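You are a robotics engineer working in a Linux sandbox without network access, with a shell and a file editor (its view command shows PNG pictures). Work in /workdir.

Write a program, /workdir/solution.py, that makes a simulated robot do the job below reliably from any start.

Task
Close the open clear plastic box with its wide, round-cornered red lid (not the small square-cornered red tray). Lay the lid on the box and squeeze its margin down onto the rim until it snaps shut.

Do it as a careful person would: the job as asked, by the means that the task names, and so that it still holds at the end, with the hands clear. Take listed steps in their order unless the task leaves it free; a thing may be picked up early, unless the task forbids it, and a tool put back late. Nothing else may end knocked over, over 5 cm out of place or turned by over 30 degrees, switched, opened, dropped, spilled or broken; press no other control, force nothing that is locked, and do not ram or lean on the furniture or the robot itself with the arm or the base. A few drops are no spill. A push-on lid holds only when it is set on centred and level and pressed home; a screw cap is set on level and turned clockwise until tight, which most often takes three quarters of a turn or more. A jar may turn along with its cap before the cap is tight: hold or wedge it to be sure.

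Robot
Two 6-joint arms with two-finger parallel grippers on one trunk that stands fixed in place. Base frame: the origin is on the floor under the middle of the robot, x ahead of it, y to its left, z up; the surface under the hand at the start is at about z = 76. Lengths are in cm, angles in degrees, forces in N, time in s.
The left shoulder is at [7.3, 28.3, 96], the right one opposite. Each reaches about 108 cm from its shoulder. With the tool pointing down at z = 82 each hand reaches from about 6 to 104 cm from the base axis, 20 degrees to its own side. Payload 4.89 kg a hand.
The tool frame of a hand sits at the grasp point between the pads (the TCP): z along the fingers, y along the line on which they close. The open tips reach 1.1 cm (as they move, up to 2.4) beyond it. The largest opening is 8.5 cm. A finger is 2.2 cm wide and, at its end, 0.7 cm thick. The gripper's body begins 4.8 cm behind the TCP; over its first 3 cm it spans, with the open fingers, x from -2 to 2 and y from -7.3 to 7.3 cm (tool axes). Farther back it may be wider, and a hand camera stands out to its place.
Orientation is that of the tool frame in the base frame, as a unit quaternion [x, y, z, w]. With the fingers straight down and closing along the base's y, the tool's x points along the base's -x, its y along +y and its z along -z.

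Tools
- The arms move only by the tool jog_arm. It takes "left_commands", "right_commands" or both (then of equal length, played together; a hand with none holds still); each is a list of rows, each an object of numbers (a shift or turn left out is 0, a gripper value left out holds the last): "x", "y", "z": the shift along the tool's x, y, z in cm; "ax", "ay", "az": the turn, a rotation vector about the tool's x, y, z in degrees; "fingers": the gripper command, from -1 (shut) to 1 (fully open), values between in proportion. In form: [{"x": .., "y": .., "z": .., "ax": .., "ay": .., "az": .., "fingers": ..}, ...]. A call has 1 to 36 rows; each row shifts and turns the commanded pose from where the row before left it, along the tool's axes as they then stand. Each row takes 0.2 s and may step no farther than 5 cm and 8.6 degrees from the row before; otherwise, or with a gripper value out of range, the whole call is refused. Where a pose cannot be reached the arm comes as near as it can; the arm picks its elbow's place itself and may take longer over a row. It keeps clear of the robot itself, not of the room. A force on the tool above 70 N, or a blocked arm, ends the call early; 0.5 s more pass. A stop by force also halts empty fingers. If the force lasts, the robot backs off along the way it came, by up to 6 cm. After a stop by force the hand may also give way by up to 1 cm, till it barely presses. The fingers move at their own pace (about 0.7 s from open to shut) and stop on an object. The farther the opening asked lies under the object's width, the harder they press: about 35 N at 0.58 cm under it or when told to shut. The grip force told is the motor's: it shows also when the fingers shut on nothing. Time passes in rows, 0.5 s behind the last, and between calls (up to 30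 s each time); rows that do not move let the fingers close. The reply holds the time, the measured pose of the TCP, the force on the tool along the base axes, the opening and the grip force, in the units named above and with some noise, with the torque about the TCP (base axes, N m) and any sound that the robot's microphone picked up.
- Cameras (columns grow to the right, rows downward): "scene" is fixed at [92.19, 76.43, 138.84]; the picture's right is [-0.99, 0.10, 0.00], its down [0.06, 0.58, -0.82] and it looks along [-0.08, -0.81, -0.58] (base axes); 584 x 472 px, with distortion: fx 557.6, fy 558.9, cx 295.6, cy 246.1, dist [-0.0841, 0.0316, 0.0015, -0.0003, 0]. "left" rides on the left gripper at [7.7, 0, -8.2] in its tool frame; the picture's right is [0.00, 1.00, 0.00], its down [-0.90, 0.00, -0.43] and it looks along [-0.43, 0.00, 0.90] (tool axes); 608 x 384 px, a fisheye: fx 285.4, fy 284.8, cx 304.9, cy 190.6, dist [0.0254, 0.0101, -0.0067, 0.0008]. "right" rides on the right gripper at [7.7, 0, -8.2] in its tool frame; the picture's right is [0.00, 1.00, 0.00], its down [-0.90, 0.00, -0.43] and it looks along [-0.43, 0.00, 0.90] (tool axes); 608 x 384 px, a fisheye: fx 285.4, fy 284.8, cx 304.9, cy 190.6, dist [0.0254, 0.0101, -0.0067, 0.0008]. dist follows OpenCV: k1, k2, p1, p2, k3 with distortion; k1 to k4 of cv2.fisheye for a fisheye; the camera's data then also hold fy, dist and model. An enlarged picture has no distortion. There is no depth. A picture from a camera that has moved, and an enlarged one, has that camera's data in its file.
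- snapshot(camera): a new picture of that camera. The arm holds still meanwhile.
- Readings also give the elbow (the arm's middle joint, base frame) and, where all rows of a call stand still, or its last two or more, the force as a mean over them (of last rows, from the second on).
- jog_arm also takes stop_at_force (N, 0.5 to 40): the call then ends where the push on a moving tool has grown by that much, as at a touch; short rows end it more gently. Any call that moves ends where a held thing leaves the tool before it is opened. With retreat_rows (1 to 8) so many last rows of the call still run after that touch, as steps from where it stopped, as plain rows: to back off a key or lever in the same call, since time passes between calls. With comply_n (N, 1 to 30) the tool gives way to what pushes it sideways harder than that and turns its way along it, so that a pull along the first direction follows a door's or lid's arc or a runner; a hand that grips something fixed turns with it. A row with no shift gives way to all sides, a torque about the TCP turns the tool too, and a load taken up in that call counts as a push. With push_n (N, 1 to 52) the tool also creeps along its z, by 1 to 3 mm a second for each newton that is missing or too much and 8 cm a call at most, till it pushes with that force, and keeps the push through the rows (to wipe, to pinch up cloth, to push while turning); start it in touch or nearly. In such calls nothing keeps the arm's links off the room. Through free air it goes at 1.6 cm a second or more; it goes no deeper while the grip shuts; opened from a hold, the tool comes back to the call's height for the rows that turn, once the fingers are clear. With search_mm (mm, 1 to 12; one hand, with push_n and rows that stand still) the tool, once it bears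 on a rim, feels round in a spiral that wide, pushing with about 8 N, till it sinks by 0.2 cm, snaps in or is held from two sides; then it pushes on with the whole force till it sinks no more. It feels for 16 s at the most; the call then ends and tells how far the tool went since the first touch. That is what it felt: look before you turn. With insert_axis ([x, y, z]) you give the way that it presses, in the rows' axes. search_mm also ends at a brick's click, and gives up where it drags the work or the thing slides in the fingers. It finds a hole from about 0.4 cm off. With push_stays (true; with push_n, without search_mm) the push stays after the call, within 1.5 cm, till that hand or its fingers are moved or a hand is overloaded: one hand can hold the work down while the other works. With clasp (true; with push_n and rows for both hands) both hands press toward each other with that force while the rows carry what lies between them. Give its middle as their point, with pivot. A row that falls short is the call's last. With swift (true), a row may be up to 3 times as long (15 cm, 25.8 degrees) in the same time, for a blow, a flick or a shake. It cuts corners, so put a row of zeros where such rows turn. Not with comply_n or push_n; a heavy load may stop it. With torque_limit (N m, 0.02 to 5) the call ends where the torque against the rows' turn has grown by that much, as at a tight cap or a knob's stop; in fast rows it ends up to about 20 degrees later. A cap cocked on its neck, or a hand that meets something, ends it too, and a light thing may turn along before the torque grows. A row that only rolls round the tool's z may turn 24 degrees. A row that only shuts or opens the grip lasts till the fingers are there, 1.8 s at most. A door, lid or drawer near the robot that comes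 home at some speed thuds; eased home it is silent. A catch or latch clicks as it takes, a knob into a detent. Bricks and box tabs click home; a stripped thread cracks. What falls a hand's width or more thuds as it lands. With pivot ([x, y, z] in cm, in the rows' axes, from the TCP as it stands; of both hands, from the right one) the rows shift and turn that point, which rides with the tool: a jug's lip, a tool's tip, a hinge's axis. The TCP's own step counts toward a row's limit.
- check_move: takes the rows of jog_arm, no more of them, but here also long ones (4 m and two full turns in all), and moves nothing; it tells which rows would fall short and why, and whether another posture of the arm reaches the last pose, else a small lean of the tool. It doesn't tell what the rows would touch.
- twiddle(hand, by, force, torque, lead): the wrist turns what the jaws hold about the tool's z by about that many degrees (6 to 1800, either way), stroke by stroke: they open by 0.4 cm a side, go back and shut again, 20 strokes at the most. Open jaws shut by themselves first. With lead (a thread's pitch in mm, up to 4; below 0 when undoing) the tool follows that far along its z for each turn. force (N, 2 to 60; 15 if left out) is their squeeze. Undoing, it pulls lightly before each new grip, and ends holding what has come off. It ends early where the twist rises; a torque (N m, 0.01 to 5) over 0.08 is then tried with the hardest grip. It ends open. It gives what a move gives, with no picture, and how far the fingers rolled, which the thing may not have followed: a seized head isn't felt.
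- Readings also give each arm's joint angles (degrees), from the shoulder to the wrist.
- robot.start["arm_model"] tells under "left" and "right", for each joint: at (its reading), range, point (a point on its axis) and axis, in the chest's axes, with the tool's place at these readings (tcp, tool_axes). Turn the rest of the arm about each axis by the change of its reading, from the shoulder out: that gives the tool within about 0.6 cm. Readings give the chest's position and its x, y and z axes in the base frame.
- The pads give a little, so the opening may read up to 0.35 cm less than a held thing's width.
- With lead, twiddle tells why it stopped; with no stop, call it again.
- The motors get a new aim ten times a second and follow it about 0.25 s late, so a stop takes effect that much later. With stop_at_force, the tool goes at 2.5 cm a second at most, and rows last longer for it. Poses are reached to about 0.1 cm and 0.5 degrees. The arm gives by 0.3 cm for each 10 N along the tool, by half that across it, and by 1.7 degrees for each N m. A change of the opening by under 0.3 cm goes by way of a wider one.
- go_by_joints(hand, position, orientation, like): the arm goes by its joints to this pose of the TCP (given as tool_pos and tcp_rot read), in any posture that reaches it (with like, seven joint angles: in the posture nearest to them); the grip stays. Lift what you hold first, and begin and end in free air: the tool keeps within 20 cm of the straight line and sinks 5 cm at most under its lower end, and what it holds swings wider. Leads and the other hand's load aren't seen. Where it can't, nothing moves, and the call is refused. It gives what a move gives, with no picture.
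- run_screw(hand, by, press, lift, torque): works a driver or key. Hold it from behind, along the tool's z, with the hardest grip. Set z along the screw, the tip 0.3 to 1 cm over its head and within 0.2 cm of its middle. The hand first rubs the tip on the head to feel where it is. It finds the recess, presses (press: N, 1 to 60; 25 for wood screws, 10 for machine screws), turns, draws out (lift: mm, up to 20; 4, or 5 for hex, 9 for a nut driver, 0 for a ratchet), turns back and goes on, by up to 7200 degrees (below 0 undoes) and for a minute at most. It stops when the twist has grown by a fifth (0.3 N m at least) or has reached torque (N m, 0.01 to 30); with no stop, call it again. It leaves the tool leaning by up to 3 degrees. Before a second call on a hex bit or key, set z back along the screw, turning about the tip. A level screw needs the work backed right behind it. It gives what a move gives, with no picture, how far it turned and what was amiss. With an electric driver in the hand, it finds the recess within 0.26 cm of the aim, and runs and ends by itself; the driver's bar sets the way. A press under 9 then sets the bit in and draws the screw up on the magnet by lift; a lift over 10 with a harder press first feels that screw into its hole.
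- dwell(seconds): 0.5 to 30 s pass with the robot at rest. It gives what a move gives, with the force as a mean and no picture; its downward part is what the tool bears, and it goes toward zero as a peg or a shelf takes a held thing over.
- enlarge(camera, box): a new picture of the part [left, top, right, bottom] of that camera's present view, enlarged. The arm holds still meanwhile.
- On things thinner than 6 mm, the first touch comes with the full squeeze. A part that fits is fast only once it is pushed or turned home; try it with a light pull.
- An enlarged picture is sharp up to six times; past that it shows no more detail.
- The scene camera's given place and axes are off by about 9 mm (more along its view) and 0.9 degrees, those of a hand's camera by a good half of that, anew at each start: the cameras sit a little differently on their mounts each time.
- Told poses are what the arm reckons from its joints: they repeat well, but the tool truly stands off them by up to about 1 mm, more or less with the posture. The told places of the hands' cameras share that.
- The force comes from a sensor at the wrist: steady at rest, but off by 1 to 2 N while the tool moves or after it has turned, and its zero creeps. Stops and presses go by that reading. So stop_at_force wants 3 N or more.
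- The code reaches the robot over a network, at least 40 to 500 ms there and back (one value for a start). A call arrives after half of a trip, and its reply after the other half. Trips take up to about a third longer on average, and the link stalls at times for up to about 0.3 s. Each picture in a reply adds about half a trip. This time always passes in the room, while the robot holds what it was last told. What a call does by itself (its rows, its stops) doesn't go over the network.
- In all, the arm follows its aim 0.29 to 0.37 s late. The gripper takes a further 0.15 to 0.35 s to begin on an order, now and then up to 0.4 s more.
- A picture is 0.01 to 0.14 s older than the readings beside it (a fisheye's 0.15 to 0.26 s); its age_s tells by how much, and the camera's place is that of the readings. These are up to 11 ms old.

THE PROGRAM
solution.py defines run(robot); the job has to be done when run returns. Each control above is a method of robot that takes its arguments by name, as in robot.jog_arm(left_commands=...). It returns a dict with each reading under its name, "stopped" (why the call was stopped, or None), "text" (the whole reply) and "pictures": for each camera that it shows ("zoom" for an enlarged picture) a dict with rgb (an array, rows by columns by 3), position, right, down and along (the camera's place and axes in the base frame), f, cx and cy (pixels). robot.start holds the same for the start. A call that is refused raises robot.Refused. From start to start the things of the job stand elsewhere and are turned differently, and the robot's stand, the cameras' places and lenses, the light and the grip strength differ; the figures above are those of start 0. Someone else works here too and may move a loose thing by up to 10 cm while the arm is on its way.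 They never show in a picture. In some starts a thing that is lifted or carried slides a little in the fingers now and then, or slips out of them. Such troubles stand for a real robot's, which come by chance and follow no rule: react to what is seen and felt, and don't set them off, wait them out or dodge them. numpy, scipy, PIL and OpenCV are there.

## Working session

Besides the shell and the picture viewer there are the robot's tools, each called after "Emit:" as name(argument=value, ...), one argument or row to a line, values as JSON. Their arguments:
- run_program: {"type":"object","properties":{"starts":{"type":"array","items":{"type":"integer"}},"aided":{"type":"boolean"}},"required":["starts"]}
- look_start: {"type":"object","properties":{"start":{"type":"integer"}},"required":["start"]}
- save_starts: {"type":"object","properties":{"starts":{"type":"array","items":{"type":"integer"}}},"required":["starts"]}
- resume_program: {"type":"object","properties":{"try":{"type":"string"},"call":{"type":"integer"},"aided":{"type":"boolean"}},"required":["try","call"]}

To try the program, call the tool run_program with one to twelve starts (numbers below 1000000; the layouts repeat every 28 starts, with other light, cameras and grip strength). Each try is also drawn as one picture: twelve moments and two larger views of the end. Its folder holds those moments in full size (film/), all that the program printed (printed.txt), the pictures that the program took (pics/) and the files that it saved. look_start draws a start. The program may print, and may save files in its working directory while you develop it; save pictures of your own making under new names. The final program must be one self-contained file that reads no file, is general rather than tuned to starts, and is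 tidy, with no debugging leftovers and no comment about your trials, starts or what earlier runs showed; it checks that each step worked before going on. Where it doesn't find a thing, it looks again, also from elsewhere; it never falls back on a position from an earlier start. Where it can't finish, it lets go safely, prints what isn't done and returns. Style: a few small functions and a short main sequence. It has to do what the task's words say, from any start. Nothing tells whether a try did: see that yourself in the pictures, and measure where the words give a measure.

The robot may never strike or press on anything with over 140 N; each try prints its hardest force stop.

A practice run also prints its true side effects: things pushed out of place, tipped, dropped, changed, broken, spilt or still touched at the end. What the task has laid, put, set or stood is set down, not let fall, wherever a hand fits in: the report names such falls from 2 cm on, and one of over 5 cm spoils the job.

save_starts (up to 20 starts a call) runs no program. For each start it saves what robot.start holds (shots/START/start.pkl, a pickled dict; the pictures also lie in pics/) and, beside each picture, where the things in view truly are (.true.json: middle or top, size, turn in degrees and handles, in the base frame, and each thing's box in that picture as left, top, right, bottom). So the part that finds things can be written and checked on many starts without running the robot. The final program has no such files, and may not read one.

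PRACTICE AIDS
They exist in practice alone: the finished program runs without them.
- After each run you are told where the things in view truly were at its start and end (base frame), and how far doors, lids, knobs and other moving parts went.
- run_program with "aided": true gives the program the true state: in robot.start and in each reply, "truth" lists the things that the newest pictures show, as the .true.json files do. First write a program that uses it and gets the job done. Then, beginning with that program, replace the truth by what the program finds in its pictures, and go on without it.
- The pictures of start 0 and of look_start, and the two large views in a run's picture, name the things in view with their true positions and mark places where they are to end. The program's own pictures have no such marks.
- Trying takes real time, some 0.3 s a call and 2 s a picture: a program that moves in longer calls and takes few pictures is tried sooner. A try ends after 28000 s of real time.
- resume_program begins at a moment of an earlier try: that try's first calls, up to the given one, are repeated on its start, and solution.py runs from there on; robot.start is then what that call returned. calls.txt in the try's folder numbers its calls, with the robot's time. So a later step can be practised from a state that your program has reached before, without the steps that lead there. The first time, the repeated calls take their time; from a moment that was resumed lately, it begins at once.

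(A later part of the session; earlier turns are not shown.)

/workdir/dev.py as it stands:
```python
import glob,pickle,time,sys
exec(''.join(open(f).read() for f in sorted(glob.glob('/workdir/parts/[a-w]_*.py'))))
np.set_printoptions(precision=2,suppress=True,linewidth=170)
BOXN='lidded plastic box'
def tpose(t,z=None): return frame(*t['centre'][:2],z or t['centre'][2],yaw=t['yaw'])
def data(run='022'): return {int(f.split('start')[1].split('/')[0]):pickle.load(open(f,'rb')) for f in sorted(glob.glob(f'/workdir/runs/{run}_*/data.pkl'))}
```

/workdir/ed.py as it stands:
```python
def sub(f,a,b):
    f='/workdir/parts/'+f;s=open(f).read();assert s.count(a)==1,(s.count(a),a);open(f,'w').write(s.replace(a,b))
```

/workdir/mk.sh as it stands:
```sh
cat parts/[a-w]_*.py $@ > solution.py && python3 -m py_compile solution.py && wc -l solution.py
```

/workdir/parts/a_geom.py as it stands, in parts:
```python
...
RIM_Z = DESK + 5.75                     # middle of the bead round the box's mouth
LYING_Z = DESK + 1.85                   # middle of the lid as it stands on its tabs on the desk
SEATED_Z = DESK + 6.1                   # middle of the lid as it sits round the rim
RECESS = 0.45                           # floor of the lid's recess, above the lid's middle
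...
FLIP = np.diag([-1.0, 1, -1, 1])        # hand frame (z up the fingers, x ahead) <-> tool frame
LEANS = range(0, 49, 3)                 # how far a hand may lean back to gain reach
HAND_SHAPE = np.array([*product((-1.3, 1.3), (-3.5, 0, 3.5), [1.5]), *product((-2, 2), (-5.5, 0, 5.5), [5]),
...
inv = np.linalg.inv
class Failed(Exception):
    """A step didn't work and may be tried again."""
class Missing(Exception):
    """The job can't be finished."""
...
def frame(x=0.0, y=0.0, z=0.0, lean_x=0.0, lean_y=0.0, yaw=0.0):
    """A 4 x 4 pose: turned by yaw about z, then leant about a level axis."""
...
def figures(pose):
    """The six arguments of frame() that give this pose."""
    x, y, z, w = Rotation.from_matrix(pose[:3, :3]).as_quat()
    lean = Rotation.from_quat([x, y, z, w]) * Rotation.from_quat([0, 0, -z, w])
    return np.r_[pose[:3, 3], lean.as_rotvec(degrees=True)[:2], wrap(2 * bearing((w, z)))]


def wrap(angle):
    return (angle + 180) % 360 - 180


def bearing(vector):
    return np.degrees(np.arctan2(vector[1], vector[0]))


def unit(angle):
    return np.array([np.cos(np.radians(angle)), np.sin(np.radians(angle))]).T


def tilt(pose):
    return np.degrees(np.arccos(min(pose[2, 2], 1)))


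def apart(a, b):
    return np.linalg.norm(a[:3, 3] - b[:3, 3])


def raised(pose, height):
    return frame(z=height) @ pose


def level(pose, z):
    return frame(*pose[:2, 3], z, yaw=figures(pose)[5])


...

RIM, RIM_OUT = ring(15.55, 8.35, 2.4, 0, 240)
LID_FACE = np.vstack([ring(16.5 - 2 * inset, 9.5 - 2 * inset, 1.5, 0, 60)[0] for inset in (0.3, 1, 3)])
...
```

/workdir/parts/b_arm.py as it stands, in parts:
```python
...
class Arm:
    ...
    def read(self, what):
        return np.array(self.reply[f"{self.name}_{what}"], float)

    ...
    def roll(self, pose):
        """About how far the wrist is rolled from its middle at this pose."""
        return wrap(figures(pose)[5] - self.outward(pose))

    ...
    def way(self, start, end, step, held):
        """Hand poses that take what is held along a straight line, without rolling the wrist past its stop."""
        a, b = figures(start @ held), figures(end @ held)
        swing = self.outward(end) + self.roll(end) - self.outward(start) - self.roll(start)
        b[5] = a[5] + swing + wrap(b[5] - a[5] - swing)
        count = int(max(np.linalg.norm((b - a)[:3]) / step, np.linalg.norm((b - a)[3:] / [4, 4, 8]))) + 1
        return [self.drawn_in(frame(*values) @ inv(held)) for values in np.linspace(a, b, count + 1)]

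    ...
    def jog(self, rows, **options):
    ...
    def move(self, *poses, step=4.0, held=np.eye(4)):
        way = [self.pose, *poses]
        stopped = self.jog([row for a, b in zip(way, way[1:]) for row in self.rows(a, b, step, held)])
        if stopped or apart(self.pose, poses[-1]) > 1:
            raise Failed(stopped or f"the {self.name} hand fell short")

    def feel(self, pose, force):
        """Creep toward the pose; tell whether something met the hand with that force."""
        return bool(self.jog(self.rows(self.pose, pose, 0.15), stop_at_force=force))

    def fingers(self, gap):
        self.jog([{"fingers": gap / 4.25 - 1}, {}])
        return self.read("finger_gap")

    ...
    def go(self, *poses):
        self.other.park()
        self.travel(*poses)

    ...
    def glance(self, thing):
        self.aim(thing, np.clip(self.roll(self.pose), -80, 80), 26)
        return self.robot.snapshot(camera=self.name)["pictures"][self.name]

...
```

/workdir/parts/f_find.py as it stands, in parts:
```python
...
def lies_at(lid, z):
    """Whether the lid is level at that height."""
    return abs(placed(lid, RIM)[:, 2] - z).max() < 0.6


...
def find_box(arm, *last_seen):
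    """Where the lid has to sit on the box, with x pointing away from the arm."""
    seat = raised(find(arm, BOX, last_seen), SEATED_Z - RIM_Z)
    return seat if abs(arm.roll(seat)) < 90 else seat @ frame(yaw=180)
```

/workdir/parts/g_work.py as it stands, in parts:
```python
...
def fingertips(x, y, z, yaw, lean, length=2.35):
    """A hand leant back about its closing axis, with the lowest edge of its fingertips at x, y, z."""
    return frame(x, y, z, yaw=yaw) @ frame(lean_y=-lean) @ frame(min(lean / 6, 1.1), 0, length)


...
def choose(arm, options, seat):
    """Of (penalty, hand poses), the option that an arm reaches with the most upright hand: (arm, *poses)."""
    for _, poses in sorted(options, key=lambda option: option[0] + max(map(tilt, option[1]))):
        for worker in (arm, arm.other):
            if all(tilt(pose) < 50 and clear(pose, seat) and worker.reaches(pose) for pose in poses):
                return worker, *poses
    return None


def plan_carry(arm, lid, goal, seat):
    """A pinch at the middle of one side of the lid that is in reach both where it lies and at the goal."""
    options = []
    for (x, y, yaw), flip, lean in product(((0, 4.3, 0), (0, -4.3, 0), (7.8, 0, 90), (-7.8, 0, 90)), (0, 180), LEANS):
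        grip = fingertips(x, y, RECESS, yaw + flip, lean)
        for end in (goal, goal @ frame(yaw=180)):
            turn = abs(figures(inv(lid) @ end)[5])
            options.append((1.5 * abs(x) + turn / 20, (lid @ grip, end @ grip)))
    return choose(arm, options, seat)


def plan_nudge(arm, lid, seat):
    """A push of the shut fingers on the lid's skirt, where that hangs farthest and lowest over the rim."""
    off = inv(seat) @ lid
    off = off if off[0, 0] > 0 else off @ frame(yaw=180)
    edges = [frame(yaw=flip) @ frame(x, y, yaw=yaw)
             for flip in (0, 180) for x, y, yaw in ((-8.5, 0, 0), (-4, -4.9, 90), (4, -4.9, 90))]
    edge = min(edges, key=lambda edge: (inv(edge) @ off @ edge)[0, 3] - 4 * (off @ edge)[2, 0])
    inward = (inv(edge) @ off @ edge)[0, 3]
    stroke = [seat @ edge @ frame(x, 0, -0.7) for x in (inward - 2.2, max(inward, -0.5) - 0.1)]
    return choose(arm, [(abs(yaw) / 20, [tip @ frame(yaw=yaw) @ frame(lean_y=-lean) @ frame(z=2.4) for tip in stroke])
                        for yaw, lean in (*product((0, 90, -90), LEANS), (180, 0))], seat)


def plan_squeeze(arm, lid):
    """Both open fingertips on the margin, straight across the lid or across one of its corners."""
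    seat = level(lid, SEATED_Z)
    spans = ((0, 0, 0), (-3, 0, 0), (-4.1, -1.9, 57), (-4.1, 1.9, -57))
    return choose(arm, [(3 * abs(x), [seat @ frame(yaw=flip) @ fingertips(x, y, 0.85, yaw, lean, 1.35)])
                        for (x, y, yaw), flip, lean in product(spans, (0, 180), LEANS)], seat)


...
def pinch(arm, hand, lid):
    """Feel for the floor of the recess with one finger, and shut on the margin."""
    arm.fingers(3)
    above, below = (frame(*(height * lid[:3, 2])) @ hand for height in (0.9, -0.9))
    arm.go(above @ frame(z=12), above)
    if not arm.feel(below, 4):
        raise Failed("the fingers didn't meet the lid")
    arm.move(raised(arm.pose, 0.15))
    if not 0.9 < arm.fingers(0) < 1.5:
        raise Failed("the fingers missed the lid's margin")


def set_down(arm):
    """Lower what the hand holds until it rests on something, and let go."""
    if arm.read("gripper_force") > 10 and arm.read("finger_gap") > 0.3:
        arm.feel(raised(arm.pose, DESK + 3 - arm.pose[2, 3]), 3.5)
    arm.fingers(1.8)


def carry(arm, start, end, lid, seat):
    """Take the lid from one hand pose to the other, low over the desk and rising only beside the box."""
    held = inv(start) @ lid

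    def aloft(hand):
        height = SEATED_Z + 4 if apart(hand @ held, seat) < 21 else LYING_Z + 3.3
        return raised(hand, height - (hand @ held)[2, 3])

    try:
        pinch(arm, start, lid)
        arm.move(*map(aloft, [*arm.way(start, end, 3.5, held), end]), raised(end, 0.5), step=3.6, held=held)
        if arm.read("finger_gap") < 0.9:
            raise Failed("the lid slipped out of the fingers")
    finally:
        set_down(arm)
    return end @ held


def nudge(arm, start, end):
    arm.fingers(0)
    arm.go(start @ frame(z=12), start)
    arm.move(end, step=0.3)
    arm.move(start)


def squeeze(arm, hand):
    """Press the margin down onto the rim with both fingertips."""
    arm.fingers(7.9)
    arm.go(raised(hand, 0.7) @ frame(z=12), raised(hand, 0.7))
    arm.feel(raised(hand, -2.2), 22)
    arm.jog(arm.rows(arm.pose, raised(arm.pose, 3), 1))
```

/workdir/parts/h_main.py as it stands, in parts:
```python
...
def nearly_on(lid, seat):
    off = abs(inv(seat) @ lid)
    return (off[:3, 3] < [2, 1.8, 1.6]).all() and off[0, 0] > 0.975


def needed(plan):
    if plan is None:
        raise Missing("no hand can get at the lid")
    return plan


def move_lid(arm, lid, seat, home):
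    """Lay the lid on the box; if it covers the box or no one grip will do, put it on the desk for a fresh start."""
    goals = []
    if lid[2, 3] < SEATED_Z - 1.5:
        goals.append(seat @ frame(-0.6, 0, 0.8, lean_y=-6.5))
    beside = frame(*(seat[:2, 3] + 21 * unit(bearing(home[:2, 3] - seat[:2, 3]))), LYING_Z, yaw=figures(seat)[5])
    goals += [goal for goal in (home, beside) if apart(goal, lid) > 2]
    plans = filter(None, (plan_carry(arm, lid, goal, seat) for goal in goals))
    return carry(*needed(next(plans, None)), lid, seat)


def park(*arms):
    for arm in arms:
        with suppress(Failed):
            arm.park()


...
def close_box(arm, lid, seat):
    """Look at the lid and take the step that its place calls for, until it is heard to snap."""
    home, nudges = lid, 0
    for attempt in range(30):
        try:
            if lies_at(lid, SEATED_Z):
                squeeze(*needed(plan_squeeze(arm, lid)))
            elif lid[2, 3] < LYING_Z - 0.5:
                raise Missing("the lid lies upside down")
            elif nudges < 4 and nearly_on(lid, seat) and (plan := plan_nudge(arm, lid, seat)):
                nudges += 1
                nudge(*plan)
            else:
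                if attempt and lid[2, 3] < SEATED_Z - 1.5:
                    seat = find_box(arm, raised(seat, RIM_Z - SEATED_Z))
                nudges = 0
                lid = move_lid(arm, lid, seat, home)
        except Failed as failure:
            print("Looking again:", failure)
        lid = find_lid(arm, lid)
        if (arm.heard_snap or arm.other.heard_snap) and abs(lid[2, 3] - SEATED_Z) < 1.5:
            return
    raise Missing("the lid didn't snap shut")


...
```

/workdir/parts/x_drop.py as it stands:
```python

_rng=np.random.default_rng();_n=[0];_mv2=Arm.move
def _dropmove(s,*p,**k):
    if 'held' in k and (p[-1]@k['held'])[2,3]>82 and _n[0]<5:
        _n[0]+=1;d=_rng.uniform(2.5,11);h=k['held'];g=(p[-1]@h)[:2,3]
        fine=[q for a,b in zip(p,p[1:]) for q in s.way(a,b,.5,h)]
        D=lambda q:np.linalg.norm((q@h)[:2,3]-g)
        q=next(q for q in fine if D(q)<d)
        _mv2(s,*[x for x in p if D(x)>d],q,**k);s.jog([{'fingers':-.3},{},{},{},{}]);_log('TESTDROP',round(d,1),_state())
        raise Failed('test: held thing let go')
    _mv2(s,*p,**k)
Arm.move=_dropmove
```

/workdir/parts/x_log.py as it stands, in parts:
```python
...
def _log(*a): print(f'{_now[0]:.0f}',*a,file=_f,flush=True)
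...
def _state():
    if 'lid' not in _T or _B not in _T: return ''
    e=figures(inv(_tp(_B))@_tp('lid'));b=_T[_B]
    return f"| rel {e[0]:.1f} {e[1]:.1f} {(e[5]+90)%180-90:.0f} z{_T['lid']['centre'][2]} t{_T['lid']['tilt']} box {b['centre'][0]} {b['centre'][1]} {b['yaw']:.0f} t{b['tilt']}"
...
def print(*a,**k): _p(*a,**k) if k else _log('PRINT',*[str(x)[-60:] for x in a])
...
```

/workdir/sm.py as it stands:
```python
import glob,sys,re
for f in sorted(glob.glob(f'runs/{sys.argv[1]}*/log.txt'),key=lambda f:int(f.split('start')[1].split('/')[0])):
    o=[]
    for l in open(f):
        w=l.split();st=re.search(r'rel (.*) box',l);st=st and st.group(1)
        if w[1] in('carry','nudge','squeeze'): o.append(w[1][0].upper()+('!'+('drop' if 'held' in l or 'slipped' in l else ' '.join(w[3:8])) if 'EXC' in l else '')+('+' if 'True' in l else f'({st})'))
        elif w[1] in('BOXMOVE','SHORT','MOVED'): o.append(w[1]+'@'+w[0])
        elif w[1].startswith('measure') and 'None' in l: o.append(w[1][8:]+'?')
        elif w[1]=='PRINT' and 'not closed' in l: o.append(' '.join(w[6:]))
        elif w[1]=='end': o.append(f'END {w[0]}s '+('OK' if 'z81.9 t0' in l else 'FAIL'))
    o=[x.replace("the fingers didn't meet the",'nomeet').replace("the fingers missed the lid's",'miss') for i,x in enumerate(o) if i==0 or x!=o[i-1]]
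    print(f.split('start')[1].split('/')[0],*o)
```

```bash
cd /workdir && python3 - <<'E'
from ed import sub
sub('a_geom.py','LEANS = range(0, 49, 3) ','LEANS = range(0, 70, 3) ')
sub('g_work.py','''    """Feel for the floor of the recess with one finger, and shut on the margin."""
    arm.fingers(3)
    above, below = (frame(*(height * lid[:3, 2])) @ hand for height in (0.9, -0.9))
    arm.go(above @ frame(z=12), above)
    if not arm.feel(below, 4):
        raise Failed("the fingers didn't meet the lid")
    arm.move(raised(arm.pose, 0.15))
''','''    """Ease one fingertip into the lid's recess, and shut on the margin."""
    arm.fingers(3)
    above = frame(*lid[:3, 2]) @ hand
    arm.go(above @ frame(z=12), above)
    if arm.feel(hand, 4):
        arm.move(raised(arm.pose, 0.15))
''')
sub('g_work.py','''def carry(arm''','''def end_first(arm, start, end, held):
    """A way between two hand poses on which the lid travels lengthwise, so that it can't roll over if it falls."""
    direct = arm.way(start, end, 3.5, held)
    middle = direct[len(direct) // 2] @ held
    askew = wrap(2 * (bearing(((end - start) @ held)[:2, 3]) - bearing(middle[:2, 0]))) / 2
    turned = frame(yaw=askew - np.clip(askew, -15, 15)) @ frame(*-middle[:3, 3]) @ middle @ inv(held)
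    stops = [start, *(frame(*(hand @ held)[:3, 3]) @ turned for hand in (start, end)), end]
    if apart(start @ held, end @ held) < 11 or max(abs(arm.roll(stop)) for stop in stops) > 170:
        return direct
    return [hand for a, b in zip(stops, stops[1:]) for hand in arm.way(a, b, 3.5, held)[:-1]]


def carry(arm''')
sub('g_work.py','[*arm.way(start, end, 3.5, held), end]','[*end_first(arm, start, end, held), end]')
s=open('parts/h_main.py').read()
a=s.index('def move_lid');b=s.index('def park')
s=s[:a]+'''def resting_places(lid, seat, home):
    """Where the lid may be put on the desk for a fresh grip: back where it was, or part of the way there."""
    beside = seat[:2, 3] + min(apart(home, seat), 21) * unit(bearing(home[:2, 3] - seat[:2, 3]))
    places = (home, frame(*beside, LYING_Z, yaw=figures(seat)[5]),
              frame(*beside, LYING_Z + 2, *(figures(lid)[3:] * [0.5, 0.5, 1])))
    return [place for place in places if apart(place, lid) > 3]


def move_lid(arm, lid, seat, goals):
    """Carry the lid to the first of the goals for which one grip will do."""
    plans = filter(None, (plan_carry(arm, lid, goal, seat) for goal in goals))
    return carry(*needed(next(plans, None)), lid, seat)


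'''+s[b:]
a=s.index('    home, nudges');b=s.index('        except Failed as failure:\n            print("Looking')
s=s[:a]+'''    home, fruitless = lid, 0
    for _ in range(30):
        fruitless += 1
        try:
            if lies_at(lid, SEATED_Z):
                squeeze(*needed(plan_squeeze(arm, lid)))
            elif fruitless > 5:
                lid = move_lid(arm, lid, seat, resting_places(lid, seat, home))
            elif nearly_on(lid, seat) and (plan := plan_nudge(arm, lid, seat)):
                nudge(*plan)
            else:
                lid = move_lid(arm, lid, seat, [seat @ LAID_ON, *resting_places(lid, seat, home)])
'''+s[b:]
s=s.replace('''            return
    raise Missing("the lid didn't''','''            return
        if lid[2, 3] < LYING_Z - 0.5:
            raise Missing("the lid lies upside down")
        if lid[2, 3] < SEATED_Z - 1.5:
            seat, fruitless = find_box(arm, level(seat, RIM_Z)), 0
    raise Missing("the lid didn't''')
open('parts/h_main.py','w').write(s)
sub('a_geom.py','RIM, RIM_OUT = ','LAID_ON = frame(-0.6, 0, 0.8, lean_y=-6.5)     # from its seat: a little short, with the near tab outside the rim\nRIM, RIM_OUT = ')
E
cat > t19.py <<'E'
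from dev import *
import json,collections
def tr(s,name):
    for c in ['scene','left','right']:
        for t in json.load(open(f'shots/{s}/pics/000_{c}.true.json'))['things']:
            if t['name']==name: return t
class R: pass
rng=np.random.default_rng(0);C=collections.Counter()
for s in range(28):
    r=R();r.start=pickle.load(open(f'shots/{s}/start.pkl','rb'));l,o=Arm(r,'left'),Arm(r,'right');l.other=o;o.other=l
    home=tpose(tr(s,'lid'),LYING_Z) if tr(s,'lid') else frame(88 if s==24 else 81,-8,LYING_Z,yaw=45)
    seat=tpose(tr(s,BOXN),SEATED_Z);seat=seat if abs(l.roll(seat))<90 else seat@frame(yaw=180)
    a,st,en=plan_carry(l,home,seat@LAID_ON,seat);held=inv(st)@home;W=end_first(a,st,en,held)
    dz=[w@held for w in W if 4.5<np.linalg.norm((w@held-seat)[:2,3])<13]
    print(s,len(a.way(st,en,3.5,held)),len(W),[int(abs(wrap(2*(bearing((w-seat)[:2,3])-bearing(w[:2,0])))/2)) for w in dz],end=' | ')
    h=(inv(seat)@home)[:2,3];sx,sy=np.sign(h);S={'top':frame(0,0,1.2,yaw=rng.uniform(20,160))}
    if abs(h[1])>.3*abs(h[0]): S['side']=frame(sx*3,sy*7,-2.2,lean_x=-sy*42)
    if abs(h[0])>.3*abs(h[1]): S['end']=frame(sx*9.6,0,-1,lean_y=sx*23)
    b=bearing(h);S['along']=frame(yaw=b)@frame(9,0,-1,lean_y=24);S['flat']=frame(yaw=b)@frame(16,0,LYING_Z-SEATED_Z)
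    for k,q in S.items():
        lid=seat@q;i=next((i for i,g in enumerate([seat@LAID_ON,*resting_places(lid,seat,home)]) if plan_carry(l,lid,g,seat)),None);C[k,i]+=1
        if i is None: print('NONE',s,k,end=' | ')
print(sorted(C.items(),key=str))
E
time python3 t19.py
```

```text
0 13 24 [18, 20] | 1 8 14 [12, 10] | 2 11 14 [13, 13] | 3 7 15 [13, 12, 11] | 4 9 18 [12, 11, 10] | 5 10 20 [12, 11, 9] | 6 13 23 [11, 10] | 7 14 21 [16, 17, 19] | 8 12 22 [17, 18, 19] | 9 8 9 [12, 12, 11] | 10 10 18 [17, 18, 20] | 11 13 16 [13, 13] | NONE 11 side | 12 13 21 [11, 10] | 13 11 16 [10, 10, 11] | 14 13 18 [12, 11] | NONE 14 side | 15 12 21 [17, 26, 38, 54, 73, 81, 89] | 16 12 21 [33, 44, 58, 73, 81, 89, 82] | 17 14 24 [17, 18, 24] | NONE 17 end | 18 14 25 [34, 47, 62, 77, 85, 86, 77] | 19 11 18 [17, 18, 20] | 20 14 21 [16, 17, 18] | 21 8 13 [16, 17, 18] | 22 13 20 [17, 18, 20] | 23 12 19 [17, 18, 20] | 24 10 13 [14, 14] | 25 14 24 [30, 42, 58, 76, 84, 87] | 26 19 24 [12, 11] | 27 13 23 [11, 9] | [(('along', 0), 27), (('along', 1), 1), (('end', 0), 14), (('end', 1), 2), (('end', 3), 1), (('end', None), 1), (('flat', 0), 26), (('flat', 1), 2), (('side', 0), 19), (('side', 1), 5), (('side', None), 2), (('top', 0), 27), (('top', 1), 1)]
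real	0m13.863s
user	0m13.785s
sys	0m0.136s
```

```bash
cd /workdir && python3 - <<'E'
from ed import sub
s=open('parts/g_work.py').read()
a=s.index('def end_first');b=s.index('def carry');s=s[:a]+s[b:]
a=s.index('def plan_carry');b=s.index('def plan_nudge')
s=s[:a]+'''def end_first(lid, goal, seat):
    """Poses that take the lid over the box's edge lengthwise, so that it can't roll over if it falls there."""
    yaw = bearing(lid[:2, 0] + goal[:2, 0])
    askew = wrap(2 * (bearing(goal[:2, 3] - lid[:2, 3]) - yaw)) / 2
    yaw += askew - np.clip(askew, -15, 15)
    return lid, *(frame(*toward(seat, pose, 17), SEATED_Z + 4, yaw=yaw) for pose in (lid, goal)), goal


def plan_carry(arm, lid, goal, seat):
    """A pinch at the middle of one side of the lid that stays in reach all the way to the goal."""
    ends = goal, goal @ frame(yaw=180)
    ways = [(40, (lid, end)) for end in ends] + [(0, end_first(lid, end, seat)) for end in ends if apart(lid, end) > 9]
    grips = [(1.5 * abs(x), fingertips(x, y, RECESS, yaw + flip, lean)) for (x, y, yaw), flip, lean
             in product(((0, 4.3, 0), (0, -4.3, 0), (7.8, 0, 90), (-7.8, 0, 90)), (0, 180), LEANS)]
    return choose(arm, [(risk + lever + turning(way) / 8, [pose @ grip for pose in way])
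                        for (risk, way), (lever, grip) in product(ways, grips)], seat)


'''+s[b:]
a=s.index('def carry');b=s.index('def nudge')
s=s[:a]+'''def carry(lid, seat, arm, *stops):
    """Take the lid through the hand poses, low over the desk and rising only beside the box."""
    held, end = inv(stops[0]) @ lid, stops[-1]
    way = [hand for a, b in zip(stops, stops[1:]) for hand in arm.way(a, b, 3.5, held)[:-1]]

    def aloft(hand):
        height = SEATED_Z + 4 if apart(hand @ held, seat) < 21 else LYING_Z + 3.3
        return raised(hand, height - (hand @ held)[2, 3])

    try:
        pinch(arm, stops[0], lid)
        arm.move(*map(aloft, [*way, end]), raised(end, 0.5), step=3.6, held=held)
        if arm.read("finger_gap") < 0.9:
            raise Failed("the lid slipped out of the fingers")
    finally:
        set_down(arm)
    return end @ held


'''+s[b:]
s=s.replace('tilt(pose) < 50','tilt(pose) < 56')
open('parts/g_work.py','w').write(s)
sub('a_geom.py','def raised(','''def toward(a, b, distance):
    """The x and y that lie on the way from one pose to another, at most that far from the first."""
    way = b[:2, 3] - a[:2, 3]
    return a[:2, 3] + min(np.linalg.norm(way), distance) * unit(bearing(way))


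def raised(''')
sub('h_main.py','seat[:2, 3] + min(apart(home, seat), 21) * unit(bearing(home[:2, 3] - seat[:2, 3]))','toward(seat, home, 21)')
sub('h_main.py','carry(*needed(next(plans, None)), lid, seat)','carry(lid, seat, *needed(next(plans, None)))')
s=open('t19.py').read()
s=s.replace("a,st,en=plan_carry(l,home,seat@LAID_ON,seat);held=inv(st)@home;W=end_first(a,st,en,held)","a,*P=plan_carry(l,home,seat@LAID_ON,seat);held=inv(P[0])@home;W=[h for p,q in zip(P,P[1:]) for h in a.way(p,q,3.5,held)[:-1]]")
s=s.replace("len(a.way(st,en,3.5,held)),len(W),[int(abs(wrap(2*(bearing((w-seat)[:2,3])-bearing(w[:2,0])))/2)) for w in dz]","a.name[0],len(P),len(W),'lean',int(tilt(P[0])+.5),'LS'[int(abs(held[1,3])>6)],max([int(abs(wrap(2*(bearing((w-seat)[:2,3])-bearing(w[:2,0])))/2)) for w in dz])")
open('t19.py','w').write(s)
E
python3 t19.py
```

```text
Traceback (most recent call last):
  File "/workdir/t19.py", line 13, in <module>
    a,*P=plan_carry(l,home,seat@LAID_ON,seat);held=inv(P[0])@home;W=[h for p,q in zip(P,P[1:]) for h in a.way(p,q,3.5,held)[:-1]]
         ~~~~~~~~~~^^^^^^^^^^^^^^^^^^^^^^^^^^
  File "<string>", line 448, in plan_carry
NameError: name 'turning' is not defined. Did you mean: 'Warning'?
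```

```bash
cd /workdir && python3 - <<'E'
from ed import sub
sub('g_work.py','bearing(lid[:2, 0] + goal[:2, 0])','bearing(goal[:, 0])')
sub('g_work.py','turning(way) / 8','abs(bearing((inv(lid) @ way[1])[:, 0])) / 8')
E
python3 t19.py; sh mk.sh parts/x_log.py parts/x_drop.py
```

```text
0 l 4 21 lean 36 S 18 | 1 l 4 14 lean 15 S 12 | 2 l 4 13 lean 3 L 14 | 3 r 4 14 lean 0 L 12 | 4 l 4 16 lean 0 L 12 | 5 l 4 19 lean 0 L 12 | 6 l 4 23 lean 27 L 12 | 7 l 4 18 lean 27 S 17 | 8 l 4 16 lean 3 L 18 | 9 r 4 10 lean 30 L 14 | 10 l 4 16 lean 24 S 19 | 11 l 4 15 lean 33 S 14 | NONE 11 side | 12 l 4 21 lean 24 L 12 | 13 l 4 14 lean 24 S 17 | 14 l 4 19 lean 42 L 13 | NONE 14 side | 15 l 2 11 lean 18 S 76 | 16 l 4 19 lean 30 S 19 | 17 l 4 21 lean 27 S 18 | NONE 17 end | 18 l 4 20 lean 39 L 12 | 19 l 4 16 lean 27 S 19 | 20 l 4 17 lean 27 S 17 | 21 r 4 12 lean 18 S 18 | 22 l 4 18 lean 24 S 19 | 23 l 4 16 lean 0 L 19 | 24 l 4 12 lean 15 S 8 | 25 l 4 19 lean 30 L 12 | 26 r 4 22 lean 21 L 13 | 27 l 4 22 lean 30 S 18 | [(('along', 0), 28), (('end', 0), 16), (('end', 1), 1), (('end', None), 1), (('flat', 0), 26), (('flat', 1), 2), (('side', 0), 21), (('side', 1), 3), (('side', None), 2), (('top', 0), 28)]
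669 solution.py
```

```bash
cd /workdir && cat > parts/x_drop.py <<'E'

_rng=np.random.default_rng();_n=[0];_mv2=Arm.move
def _dropmove(s,*p,**k):
    if 'held' in k and (p[-1]@k['held'])[2,3]>82 and _n[0]<3:
        _n[0]+=1;h=k['held'];g=(p[-1]@h)[:2,3];D=lambda q:np.linalg.norm((q@h)[:2,3]-g)
        I=[i for i in range(len(p)-2) if D(p[i])<13 and (D(p[i])>5 or _n[0]>1)];i=_rng.choice(I)
        w=s.way(p[i],p[i+1],.5,h);q=w[_rng.integers(len(w))]
        _mv2(s,*p[:i+1],q,**k);s.jog([{'fingers':-.3},{},{},{},{}]);_log('TESTDROP',round(D(q),1),_state())
        raise Failed('test: held thing let go')
    _mv2(s,*p,**k)
Arm.move=_dropmove
E
sh mk.sh parts/x_log.py parts/x_drop.py
```

```text
668 solution.py
```

Emit:
run_program(
  starts=[0,3,13,14,17,18,19,24],
  aided=true,
)

```text
start 0: the program ran to its end; ended at 210 s after 112 calls; force stops 0; side effects: none; picture: runs/045_start0/film.png
truly, at the start (base frame, cm): lidded plastic box middle [105.6, 22.9, 79.0], turned 138.0 degrees; lid middle [84.9, -11.3, 77.8], turned -135.0 degrees; brass hex nut middle [72.8, -40.3, 78.5], turned -133.0 degrees
truly, at the end (base frame, cm): lidded plastic box middle [105.9, 22.7, 79.0], turned 138.0 degrees; thin hex bolt middle [59.6, -53.5, 77.8], turned -135.0 degrees; thick hex bolt middle [54.9, -58.2, 78.2], turned -135.0 degrees; beech bolt stand middle [57.3, -55.9, 77.2], turned -135.0 degrees; M6 thread gauge middle [67.2, -45.9, 77.7], turned -136.0 degrees; marker pen middle [65.8, -58.7, 76.9], turned -127.0 degrees; M8 thread gauge middle [72.8, -40.3, 77.7], turned -133.0 degrees
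truly, parts that move: flat digital scale tare button slides from 0 (shut) to 2 (open) mm: -0 at the start, -0 to -0 on the way, -0 at the end

start 3: the program ran to its end; ended at 931 s after 388 calls; force stops 0; side effects: none; picture: runs/045_start3/film.png
truly, at the start (base frame, cm): lidded plastic box middle [84.1, 6.2, 79.0], turned 51.0 degrees; brass hex nut middle [72.8, -40.3, 78.5], turned -133.0 degrees; M8 thread gauge middle [72.8, -40.3, 77.7], turned -133.0 degrees; flat digital scale tare button middle [82.7, -32.4, 77.9], slid to -0.0 (shut 0.0, open 0.2); M6 thread gauge middle [67.2, -45.9, 77.7], turned -136.0 degrees; lid middle [84.9, -11.3, 77.8], turned -135.0 degrees; thin hex bolt middle [59.6, -53.5, 77.8], turned -135.0 degrees; beech bolt stand middle [57.3, -55.9, 77.2], turned -135.0 degrees; flat digital scale middle [92.6, -34.6, 76.9], turned -135.0 degrees; thick hex bolt middle [54.9, -58.2, 78.2], turned -135.0 degrees; marker pen middle [65.8, -58.7, 76.9], turned -127.0 degrees; bench sponge middle [84.2, -51.6, 77.6]
truly, at the end (base frame, cm): lidded plastic box middle [84.4, 6.5, 79.0], turned 51.0 degrees; thin hex bolt middle [59.6, -53.5, 77.8], turned -135.0 degrees; thick hex bolt middle [54.9, -58.2, 78.2], turned -135.0 degrees; beech bolt stand middle [57.3, -55.9, 77.2], turned -135.0 degrees; M6 thread gauge middle [67.2, -45.9, 77.7], turned -136.0 degrees; brass hex nut middle [72.8, -40.3, 78.5], turned -133.0 degrees; marker pen middle [65.8, -58.7, 76.9], turned -127.0 degrees; M8 thread gauge middle [72.8, -40.3, 77.7], turned -133.0 degrees
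truly, parts that move: flat digital scale tare button slides from 0 (shut) to 2 (open) mm: -0 at the start, -0 to -0 on the way, -0 at the end

start 13: the program ran to its end; ended at 195 s after 109 calls; force stops 0; side effects: none; picture: runs/045_start13/film.png
truly, at the start (base frame, cm): lidded plastic box middle [100.3, 16.7, 79.0], turned 79.0 degrees; brass hex nut middle [69.3, -36.8, 78.5], turned -133.0 degrees; flat digital scale tare button middle [79.1, -28.9, 77.9], slid to -0.0 (shut 0.0, open 0.2); M8 thread gauge middle [69.3, -36.8, 77.7], turned -133.0 degrees; M6 thread gauge middle [63.6, -42.4, 77.7], turned -136.0 degrees; lid middle [81.3, -7.8, 77.8], turned -135.0 degrees; flat digital scale middle [89.1, -31.1, 76.9], turned -135.0 degrees; thin hex bolt middle [56.1, -50.0, 77.8], turned -135.0 degrees; bench sponge middle [80.6, -48.1, 77.6]; beech bolt stand middle [53.7, -52.3, 77.2], turned -135.0 degrees; marker pen middle [62.2, -55.1, 76.9], turned -127.0 degrees; glass cleaner bottle trigger middle [90.6, -55.3, 94.0], turned to -0.0 degrees (shut 0.0, open 20.0); thick hex bolt middle [51.4, -54.7, 78.2], turned -135.0 degrees; glass cleaner bottle middle [89.1, -58.0, 87.2], turned -120.0 degrees
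truly, at the end (base frame, cm): lidded plastic box middle [100.8, 17.4, 79.0], turned 80.0 degrees; thin hex bolt middle [56.1, -50.0, 77.8], turned -135.0 degrees; thick hex bolt middle [51.4, -54.7, 78.2], turned -135.0 degrees; beech bolt stand middle [53.7, -52.3, 77.2], turned -135.0 degrees; M6 thread gauge middle [63.6, -42.4, 77.7], turned -136.0 degrees; marker pen middle [62.2, -55.1, 76.9], turned -127.0 degrees; brass hex nut middle [69.3, -36.8, 78.5], turned -133.0 degrees; M8 thread gauge middle [69.3, -36.8, 77.7], turned -133.0 degrees; bench sponge middle [80.6, -48.1, 77.6]
truly, parts that move: flat digital scale tare button slides from 0 (shut) to 2 (open) mm: -0 at the start, -0 to -0 on the way, -0 at the end; glass cleaner bottle trigger turns from 0 (shut) to 20 (open) degrees: -0 at the start, -0 to -0 on the way, -0 at the end; top tool pedestal drawer slides from 0 (shut) to 455 (open) mm: 0 at the start, 0 to 0 on the way, 0 at the end

start 14: the program ran to its end; ended at 582 s after 302 calls; force stops 0; side effects: none; picture: runs/045_start14/film.png
truly, at the start (base frame, cm): lidded plastic box middle [108.1, 29.8, 79.0], turned -177.0 degrees; brass hex nut middle [72.8, -33.2, 78.5], turned -133.0 degrees; M8 thread gauge middle [72.8, -33.2, 77.7], turned -133.0 degrees; flat digital scale tare button middle [82.7, -25.4, 77.9], slid to -0.0 (shut 0.0, open 0.2); M6 thread gauge middle [67.2, -38.9, 77.7], turned -136.0 degrees; lid middle [84.9, -4.2, 77.8], turned -135.0 degrees; thin hex bolt middle [59.6, -46.4, 77.8], turned -135.0 degrees; beech bolt stand middle [57.3, -48.8, 77.2], turned -135.0 degrees; flat digital scale middle [92.6, -27.6, 76.9], turned -135.0 degrees; thick hex bolt middle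 [54.9, -51.1, 78.2], turned -135.0 degrees; bench sponge middle [84.2, -44.5, 77.6]; marker pen middle [65.8, -51.6, 76.9], turned -127.0 degrees
truly, at the end (base frame, cm): lidded plastic box middle [108.6, 29.6, 79.0], turned -177.0 degrees; thick hex bolt middle [54.9, -51.1, 78.2], turned -135.0 degrees; beech bolt stand middle [57.3, -48.8, 77.2], turned -135.0 degrees; M6 thread gauge middle [67.2, -38.9, 77.7], turned -136.0 degrees; marker pen middle [65.8, -51.6, 76.9], turned -127.0 degrees; M8 thread gauge middle [72.8, -33.2, 77.7], turned -133.0 degrees
truly, parts that move: flat digital scale tare button slides from 0 (shut) to 2 (open) mm: -0 at the start, -0 to -0 on the way, -0 at the end

start 17: the program ran to its end; ended at 318 s after 170 calls; force stops 0; side effects: none; picture: runs/045_start17/film.png
truly, at the start (base frame, cm): lidded plastic box middle [102.9, 27.8, 79.0], turned -50.0 degrees; lid middle [81.3, -7.8, 77.8], turned -135.0 degrees; brass hex nut middle [69.3, -36.8, 78.5], turned -133.0 degrees; flat digital scale tare button middle [79.1, -28.9, 77.9], slid to -0.0 (shut 0.0, open 0.2); M8 thread gauge middle [69.3, -36.8, 77.7], turned -133.0 degrees; M6 thread gauge middle [63.6, -42.4, 77.7], turned -136.0 degrees
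truly, at the end (base frame, cm): lidded plastic box middle [103.3, 27.2, 79.0], turned -50.0 degrees; thick hex bolt middle [51.4, -54.7, 78.2], turned -135.0 degrees; beech bolt stand middle [53.7, -52.3, 77.2], turned -135.0 degrees; M6 thread gauge middle [63.6, -42.4, 77.7], turned -136.0 degrees; marker pen middle [62.2, -55.1, 76.9], turned -127.0 degrees; M8 thread gauge middle [69.3, -36.8, 77.7], turned -133.0 degrees
truly, parts that move: flat digital scale tare button slides from 0 (shut) to 2 (open) mm: -0 at the start, -0 to -0 on the way, -0 at the end

start 18: the program ran to its end; ended at 287 s after 149 calls; force stops 1, the hardest at 93 N; side effects: none; picture: runs/045_start18/film.png
truly, at the start (base frame, cm): lidded plastic box middle [105.1, 18.2, 79.0], turned -34.0 degrees; brass hex nut middle [69.3, -36.8, 78.5], turned -133.0 degrees; flat digital scale tare button middle [79.1, -28.9, 77.9], slid to -0.0 (shut 0.0, open 0.2); M8 thread gauge middle [69.3, -36.8, 77.7], turned -133.0 degrees; lid middle [81.3, -7.8, 77.8], turned -135.0 degrees; M6 thread gauge middle [63.6, -42.4, 77.7], turned -136.0 degrees; flat digital scale middle [89.1, -31.1, 76.9], turned -135.0 degrees; thin hex bolt middle [56.1, -50.0, 77.8], turned -135.0 degrees; bench sponge middle [80.6, -48.1, 77.6]; beech bolt stand middle [53.7, -52.3, 77.2], turned -135.0 degrees; marker pen middle [62.2, -55.1, 76.9], turned -127.0 degrees; thick hex bolt middle [51.4, -54.7, 78.2], turned -135.0 degrees; glass cleaner bottle trigger middle [90.6, -55.3, 94.0], turned to -0.0 degrees (shut 0.0, open 20.0)
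truly, at the end (base frame, cm): lidded plastic box middle [106.4, 18.0, 79.0], turned -37.0 degrees; thick hex bolt middle [51.4, -54.7, 78.2], turned -135.0 degrees; thin hex bolt middle [56.1, -50.0, 77.8], turned -135.0 degrees; beech bolt stand middle [53.7, -52.3, 77.2], turned -135.0 degrees; M6 thread gauge middle [63.6, -42.4, 77.7], turned -136.0 degrees; marker pen middle [62.2, -55.1, 76.9], turned -127.0 degrees; M8 thread gauge middle [69.3, -36.8, 77.7], turned -133.0 degrees
truly, parts that move: flat digital scale tare button slides from 0 (shut) to 2 (open) mm: -0 at the start, -0 to -0 on the way, -0 at the end; glass cleaner bottle trigger turns from 0 (shut) to 20 (open) degrees: -0 at the start, -0 to -0 on the way, -0 at the end

start 19: the program ran to its end; ended at 297 s after 162 calls; force stops 0; side effects: none; picture: runs/045_start19/film.png
truly, at the start (base frame, cm): lidded plastic box middle [96.9, 8.1, 79.0], turned -62.0 degrees; brass hex nut middle [69.3, -36.8, 78.5], turned -133.0 degrees; M8 thread gauge middle [69.3, -36.8, 77.7], turned -133.0 degrees; flat digital scale tare button middle [79.1, -28.9, 77.9], slid to -0.0 (shut 0.0, open 0.2); lid middle [81.3, -7.8, 77.8], turned -135.0 degrees; M6 thread gauge middle [63.6, -42.4, 77.7], turned -136.0 degrees; thin hex bolt middle [56.1, -50.0, 77.8], turned -135.0 degrees; flat digital scale middle [89.1, -31.1, 76.9], turned -135.0 degrees
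truly, at the end (base frame, cm): lidded plastic box middle [96.9, 7.6, 79.0], turned -60.0 degrees; thin hex bolt middle [56.1, -50.0, 77.8], turned -135.0 degrees; thick hex bolt middle [51.4, -54.7, 78.2], turned -135.0 degrees; beech bolt stand middle [53.7, -52.3, 77.2], turned -135.0 degrees; M6 thread gauge middle [63.6, -42.4, 77.7], turned -136.0 degrees; marker pen middle [62.2, -55.2, 76.9], turned -127.0 degrees; brass hex nut middle [69.3, -36.8, 78.5], turned -133.0 degrees; M8 thread gauge middle [69.3, -36.8, 77.7], turned -133.0 degrees; bench sponge middle [80.6, -48.1, 77.6]
truly, parts that move: flat digital scale tare button slides from 0 (shut) to 2 (open) mm: -0 at the start, -0 to -0 on the way, -0 at the end

start 24: the program ran to its end; ended at 416 s after 196 calls; force stops 0; side effects: none; picture: runs/045_start24/film.png
truly, at the start (base frame, cm): lidded plastic box middle [98.1, 19.8, 79.0], turned -119.0 degrees
truly, at the end (base frame, cm): lidded plastic box middle [98.6, 20.8, 79.0], turned -119.0 degrees; thick hex bolt middle [58.5, -54.7, 78.2], turned -135.0 degrees; beech bolt stand middle [60.8, -52.3, 77.2], turned -135.0 degrees; M6 thread gauge middle [70.7, -42.4, 77.7], turned -136.0 degrees; marker pen middle [69.3, -55.1, 76.9], turned -127.0 degrees; M8 thread gauge middle [76.4, -36.8, 77.7], turned -133.0 degrees
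truly, parts that move: flat digital scale tare button slides from 0 (shut) to 2 (open) mm: -0 at the start, -0 to -0 on the way, -0 at the end; top tool pedestal drawer slides from 0 (shut) to 455 (open) mm: 0 at the start, 0 to 0 on the way, 0 at the end
```

```bash
cd /workdir && python3 sm.py 045
```

```text
0 C!drop(-4.2 22.1 -70 z77.8 t0) C!drop(1.0 -0.2 -23 z83.2 t7) C!drop(1.3 -1.3 1 z83.0 t12) C(0.8 0.0 0 z82.8 t7) N(-0.1 -0.1 0 z82.1 t0) S(0.0 0.0 0 z81.9 t0) END 210s OK
3 C!miss(-13.2 -12.2 -6 z78.4 t15) C!miss(-13.1 -12.1 -4 z78.2 t8) C!miss(-13.0 -12.6 -2 z78.3 t10) C!miss(-13.0 -13.2 -3 z78.4 t15) C!miss(-13.1 -13.5 -4 z77.9 t2) C!miss(-13.1 -13.8 -4 z78.3 t10) C!miss(-13.1 -14.3 -3 z78.4 t15) C!miss(-13.1 -15.3 -3 z78.4 t15) C!miss(-13.1 -15.5 -2 z78.0 t4) C!miss(-13.1 -16.2 -2 z78.4 t14) C!miss(-13.1 -16.9 -2 z77.9 t1) C!miss(-13.1 -16.9 -2 z78.2 t9) C!drop(-3.9 -6.2 28 z81.4 t31) C!drop(-3.0 -5.7 23 z81.5 t34) C!drop(-3.0 -5.9 25 z81.5 t33) C(-0.8 0.1 0 z82.8 t7) N(0.0 0.0 0 z82.1 t0) S(0.0 0.0 0 z81.9 t0) END 931s OK
13 C!drop(-23.8 11.9 -28 z77.8 t0) C!drop(-2.2 1.8 -10 z82.8 t13) C!drop(-0.7 1.2 -4 z83.2 t15) N(-0.6 -0.1 0 z82.8 t7) N(0.0 0.0 0 z82.1 t0) S(0.0 0.0 0 z81.9 t0) END 195s OK
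14 C!miss(25.0 32.7 42 z78.2 t10) C!miss(25.1 32.9 43 z78.2 t10) C!miss(25.0 33.0 43 z78.3 t11) C!miss(25.0 33.2 44 z78.2 t10) C!miss(25.1 33.4 44 z77.9 t1) C!miss(25.1 33.4 44 z78.2 t8) C!miss(25.0 33.5 44 z78.1 t7) C!drop(5.0 6.2 29 z81.3 t28) C(25.3 32.2 45 z77.8 t0) C!miss(25.3 32.2 45 z78.2 t8) C!drop(2.1 0.7 38 z83.1 t6) C!drop(1.3 -0.4 13 z83.2 t5) C(0.8 0.1 0 z82.8 t7) N(0.0 0.0 0 z82.1 t0) S(0.0 0.0 0 z81.9 t0) END 582s OK
17 C!drop(11.8 -35.9 -80 z77.8 t0) C!drop(11.4 -35.4 -75 z77.8 t0) C!drop(9.5 -28.8 -66 z77.8 t0) C!drop(9.5 -28.7 -66 z77.8 t0) C!drop(9.5 -28.8 -65 z77.8 t0) C(-0.3 -0.1 -1 z82.9 t7) N(0.1 0.1 0 z82.1 t0) S(0.0 0.0 0 z81.9 t0) END 318s OK
18 C!drop(-6.4 -32.0 78 z77.8 t0) C!drop(-0.8 0.9 2 z83.0 t11) C!miss(-1.4 -0.6 5 z83.0 t11) N(-0.5 -0.2 3 z83.1 t10) N(0.1 0.1 0 z82.1 t0) S(-0.0 0.0 0 z81.9 t0) END 287s OK
19 C!drop(2.1 -7.3 -38 z81.3 t29) C!miss(2.1 -7.6 -38 z81.5 t33) C!miss(2.3 -7.6 -36 z81.5 t34) C!miss(2.4 -7.4 -36 z81.4 t33) C!miss(2.5 -7.3 -34 z81.5 t35) C(6.8 -21.3 -73 z77.8 t0) C!drop(-0.9 0.6 -4 z83.0 t11) N(-0.8 0.0 0 z82.8 t7) N(-0.0 0.0 0 z82.1 t0) S(-0.0 0.0 0 z81.9 t0) END 297s OK
24 C!drop(9.3 2.3 -10 z81.3 t26) C!drop(11.6 2.8 12 z80.7 t20) C!drop(10.5 2.5 13 z80.9 t22) C!drop(10.2 1.6 19 z81.0 t22) C(0.4 0.0 1 z82.9 t7) C!drop(10.2 3.0 -6 z81.2 t24) C(28.7 4.9 -15 z77.8 t0) C!drop(20.9 3.2 -1 z77.8 t0) C(0.3 0.1 1 z82.9 t7) N(0.0 0.0 0 z82.1 t0) S(0.0 0.0 0 z81.9 t0) END 416s OK
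```

```bash
cd /workdir; for s in 3 14 18 19; do echo "== $s"; grep "choose\|pinch" runs/045_start$s/log.txt | sed 's/ roll[-0-9]*//g; s/|.*//; s/the fingers missed.*/miss/; s/ tilt[0-9]* tilt[0-9]* tilt/ /; s/^[0-9]* //; s/choose//;s/pinch//' | tail -n 14 | tr '\n' ';'; echo; done; grep "PRINT" runs/045_start18/log.txt; grep -i "force\|stop" runs/045_start18/calls.txt runs/045_start18/printed.txt; grep -B3 -A2 "pinch EXC" runs/045_start18/log.txt | cut -c1-150
```

```text
== 3
 right 0 tilt6 at [-0.6  4.3]; EXC miss; right 0 tilt6 at [-0.6  4.3]; EXC miss; right 0 tilt6 at [-0.6  4.3]; dz 0.07 gap 1.2; right tilt21 tilt19 at [-8.4 -1.1]; dz 0.04 gap 1.23; right tilt22 tilt22 at [-8.4 -1. ]; dz 0.15 gap 1.2; right tilt22 tilt22 at [-8.4 -1. ]; dz 0.11 gap 1.23; left tilt0 tilt0 at [-9.1 -0. ]; left tilt0 at [ 0. -0.];
== 14
 dz 0.08 gap 1.19; None; left 21 tilt21 at [-29.9 -38.8]; dz -0.02 gap 1.22; left 42 tilt48 at [0.1 4.3]; EXC miss; left 42 tilt48 at [0.1 4.3]; dz 0.10 gap 1.19; left tilt39 tilt39 at [0.2 4.3]; dz 0.13 gap 1.19; left tilt32 tilt33 at [0.3 4.3]; dz 0.13 gap 1.19; left tilt12 tilt12 at [-9.1  0. ]; left tilt33 at [-1.5  0. ];
== 18
 left 39 tilt45 at [0.2 4.3]; dz 0.10 gap 1.2; left 36 tilt42 at [0.2 4.3]; dz 0.12 gap 1.2; None; left tilt36 tilt33 at [ 0.3 -4.3]; EXC miss; left tilt12 tilt12 at [-9.1  0. ]; left tilt18 tilt18 at [-4.  -5.5]; left tilt36 at [1.5 0. ];
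== 19
 EXC miss; left tilt22 tilt21 at [ 0.4 -4.3]; EXC miss; left tilt22 tilt21 at [ 0.4 -4.3]; EXC miss; left tilt23 tilt21 at [ 0.4 -4.3]; EXC miss; left 21 tilt21 at [  2.3 -21.5]; dz 0.06 gap 1.2; left 24 tilt25 at [-8.4  1. ]; dz 0.07 gap 1.2; left tilt42 tilt42 at [-4.   5.5]; left tilt6 tilt6 at [-9.1  0. ]; left tilt12 at [3.4 0.8];
90 PRINT Looking again: ng left the tool; the commanded pose is now the measured one
171 PRINT Looking again: test: held thing let go
203 PRINT Looking again: the fingers missed the lid's margin
283 PRINT The lid has snapped shut.
171 PRINT Looking again: test: held thing let go
190 choose None
190 choose left tilt36 roll-16 tilt33 roll-19 at [ 0.3 -4.3]
201 pinch EXC the fingers missed the lid's margin | rel -1.4 -0.6 5 z83.0 t11 box 105.2 18.2 -34 t0
203 carry EXC the fingers missed the lid's margin | rel -1.4 -0.6 5 z83.0 t11 box 105.2 18.2 -34 t0
203 PRINT Looking again: the fingers missed the lid's margin
```

```bash
cd /workdir && awk '($2>188 && $2<207)||($2>255&&$2<275){printf "%s:%s ",$1,$2}' runs/045_start18/calls.txt; cat > parts/x_t.py <<'E'

def run(robot):
    f=open('log.txt','w');print(robot.start['text'][:700],file=f)
    l,r=Arm(robot,'left'),Arm(robot,'right');l.other=r;r.other=l;park(l,r)
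    def lidp(a):
        t=[t for t in a.reply['truth'] if t['name']=='lid'][0];return frame(*t['centre'][:2],LYING_Z,yaw=t['yaw']),t['tilt']
    l.glance(frame(83,-8,78));l.fingers(3);lid,_=lidp(l)
    for a,lean in((r,0),(l,24),(l,42)):
      for gap in(3,2.2):
        o=[]
        for dz in(.3,.2,.1,0,-.1,-.2):
            g=min((fingertips(0,y,RECESS,yaw,lean) for y in(4.3,-4.3) for yaw in(0,180)),key=lambda g:abs(a.roll(lid@g)))
            hand=raised(lid@g,dz);a.fingers(gap)
            (a.move if o else a.go)(raised(hand,5),raised(hand,1));st=a.feel(hand,4);e=(inv(lid)@a.pose-g)[1:3,3];G=a.fingers(0);t=lidp(a)[1]
            o.append(f'{e[1]:.2f}({e[0]*np.sign(g[1,3]):.2f}){"T" if st else ""}:{G:.2f}/t{t}')
            a.fingers(1.8);a.move(raised(hand,4));a.jog([{}]*12);lid,_=lidp(a)
        print(a.name,lean,gap,*o,file=f,flush=True)
E
sh mk.sh parts/x_t.py
```

```text
98:190.3 99:190.4 100:193.2 101:197.6 102:199.7 103:201.4 104:202.9 105:205.3 106:205.4 133:255.1 134:255.2 135:258.4 136:258.5 137:260.6 138:265.2 139:269.6 140:271.1 141:273.2 142:273.3 618 solution.py
```

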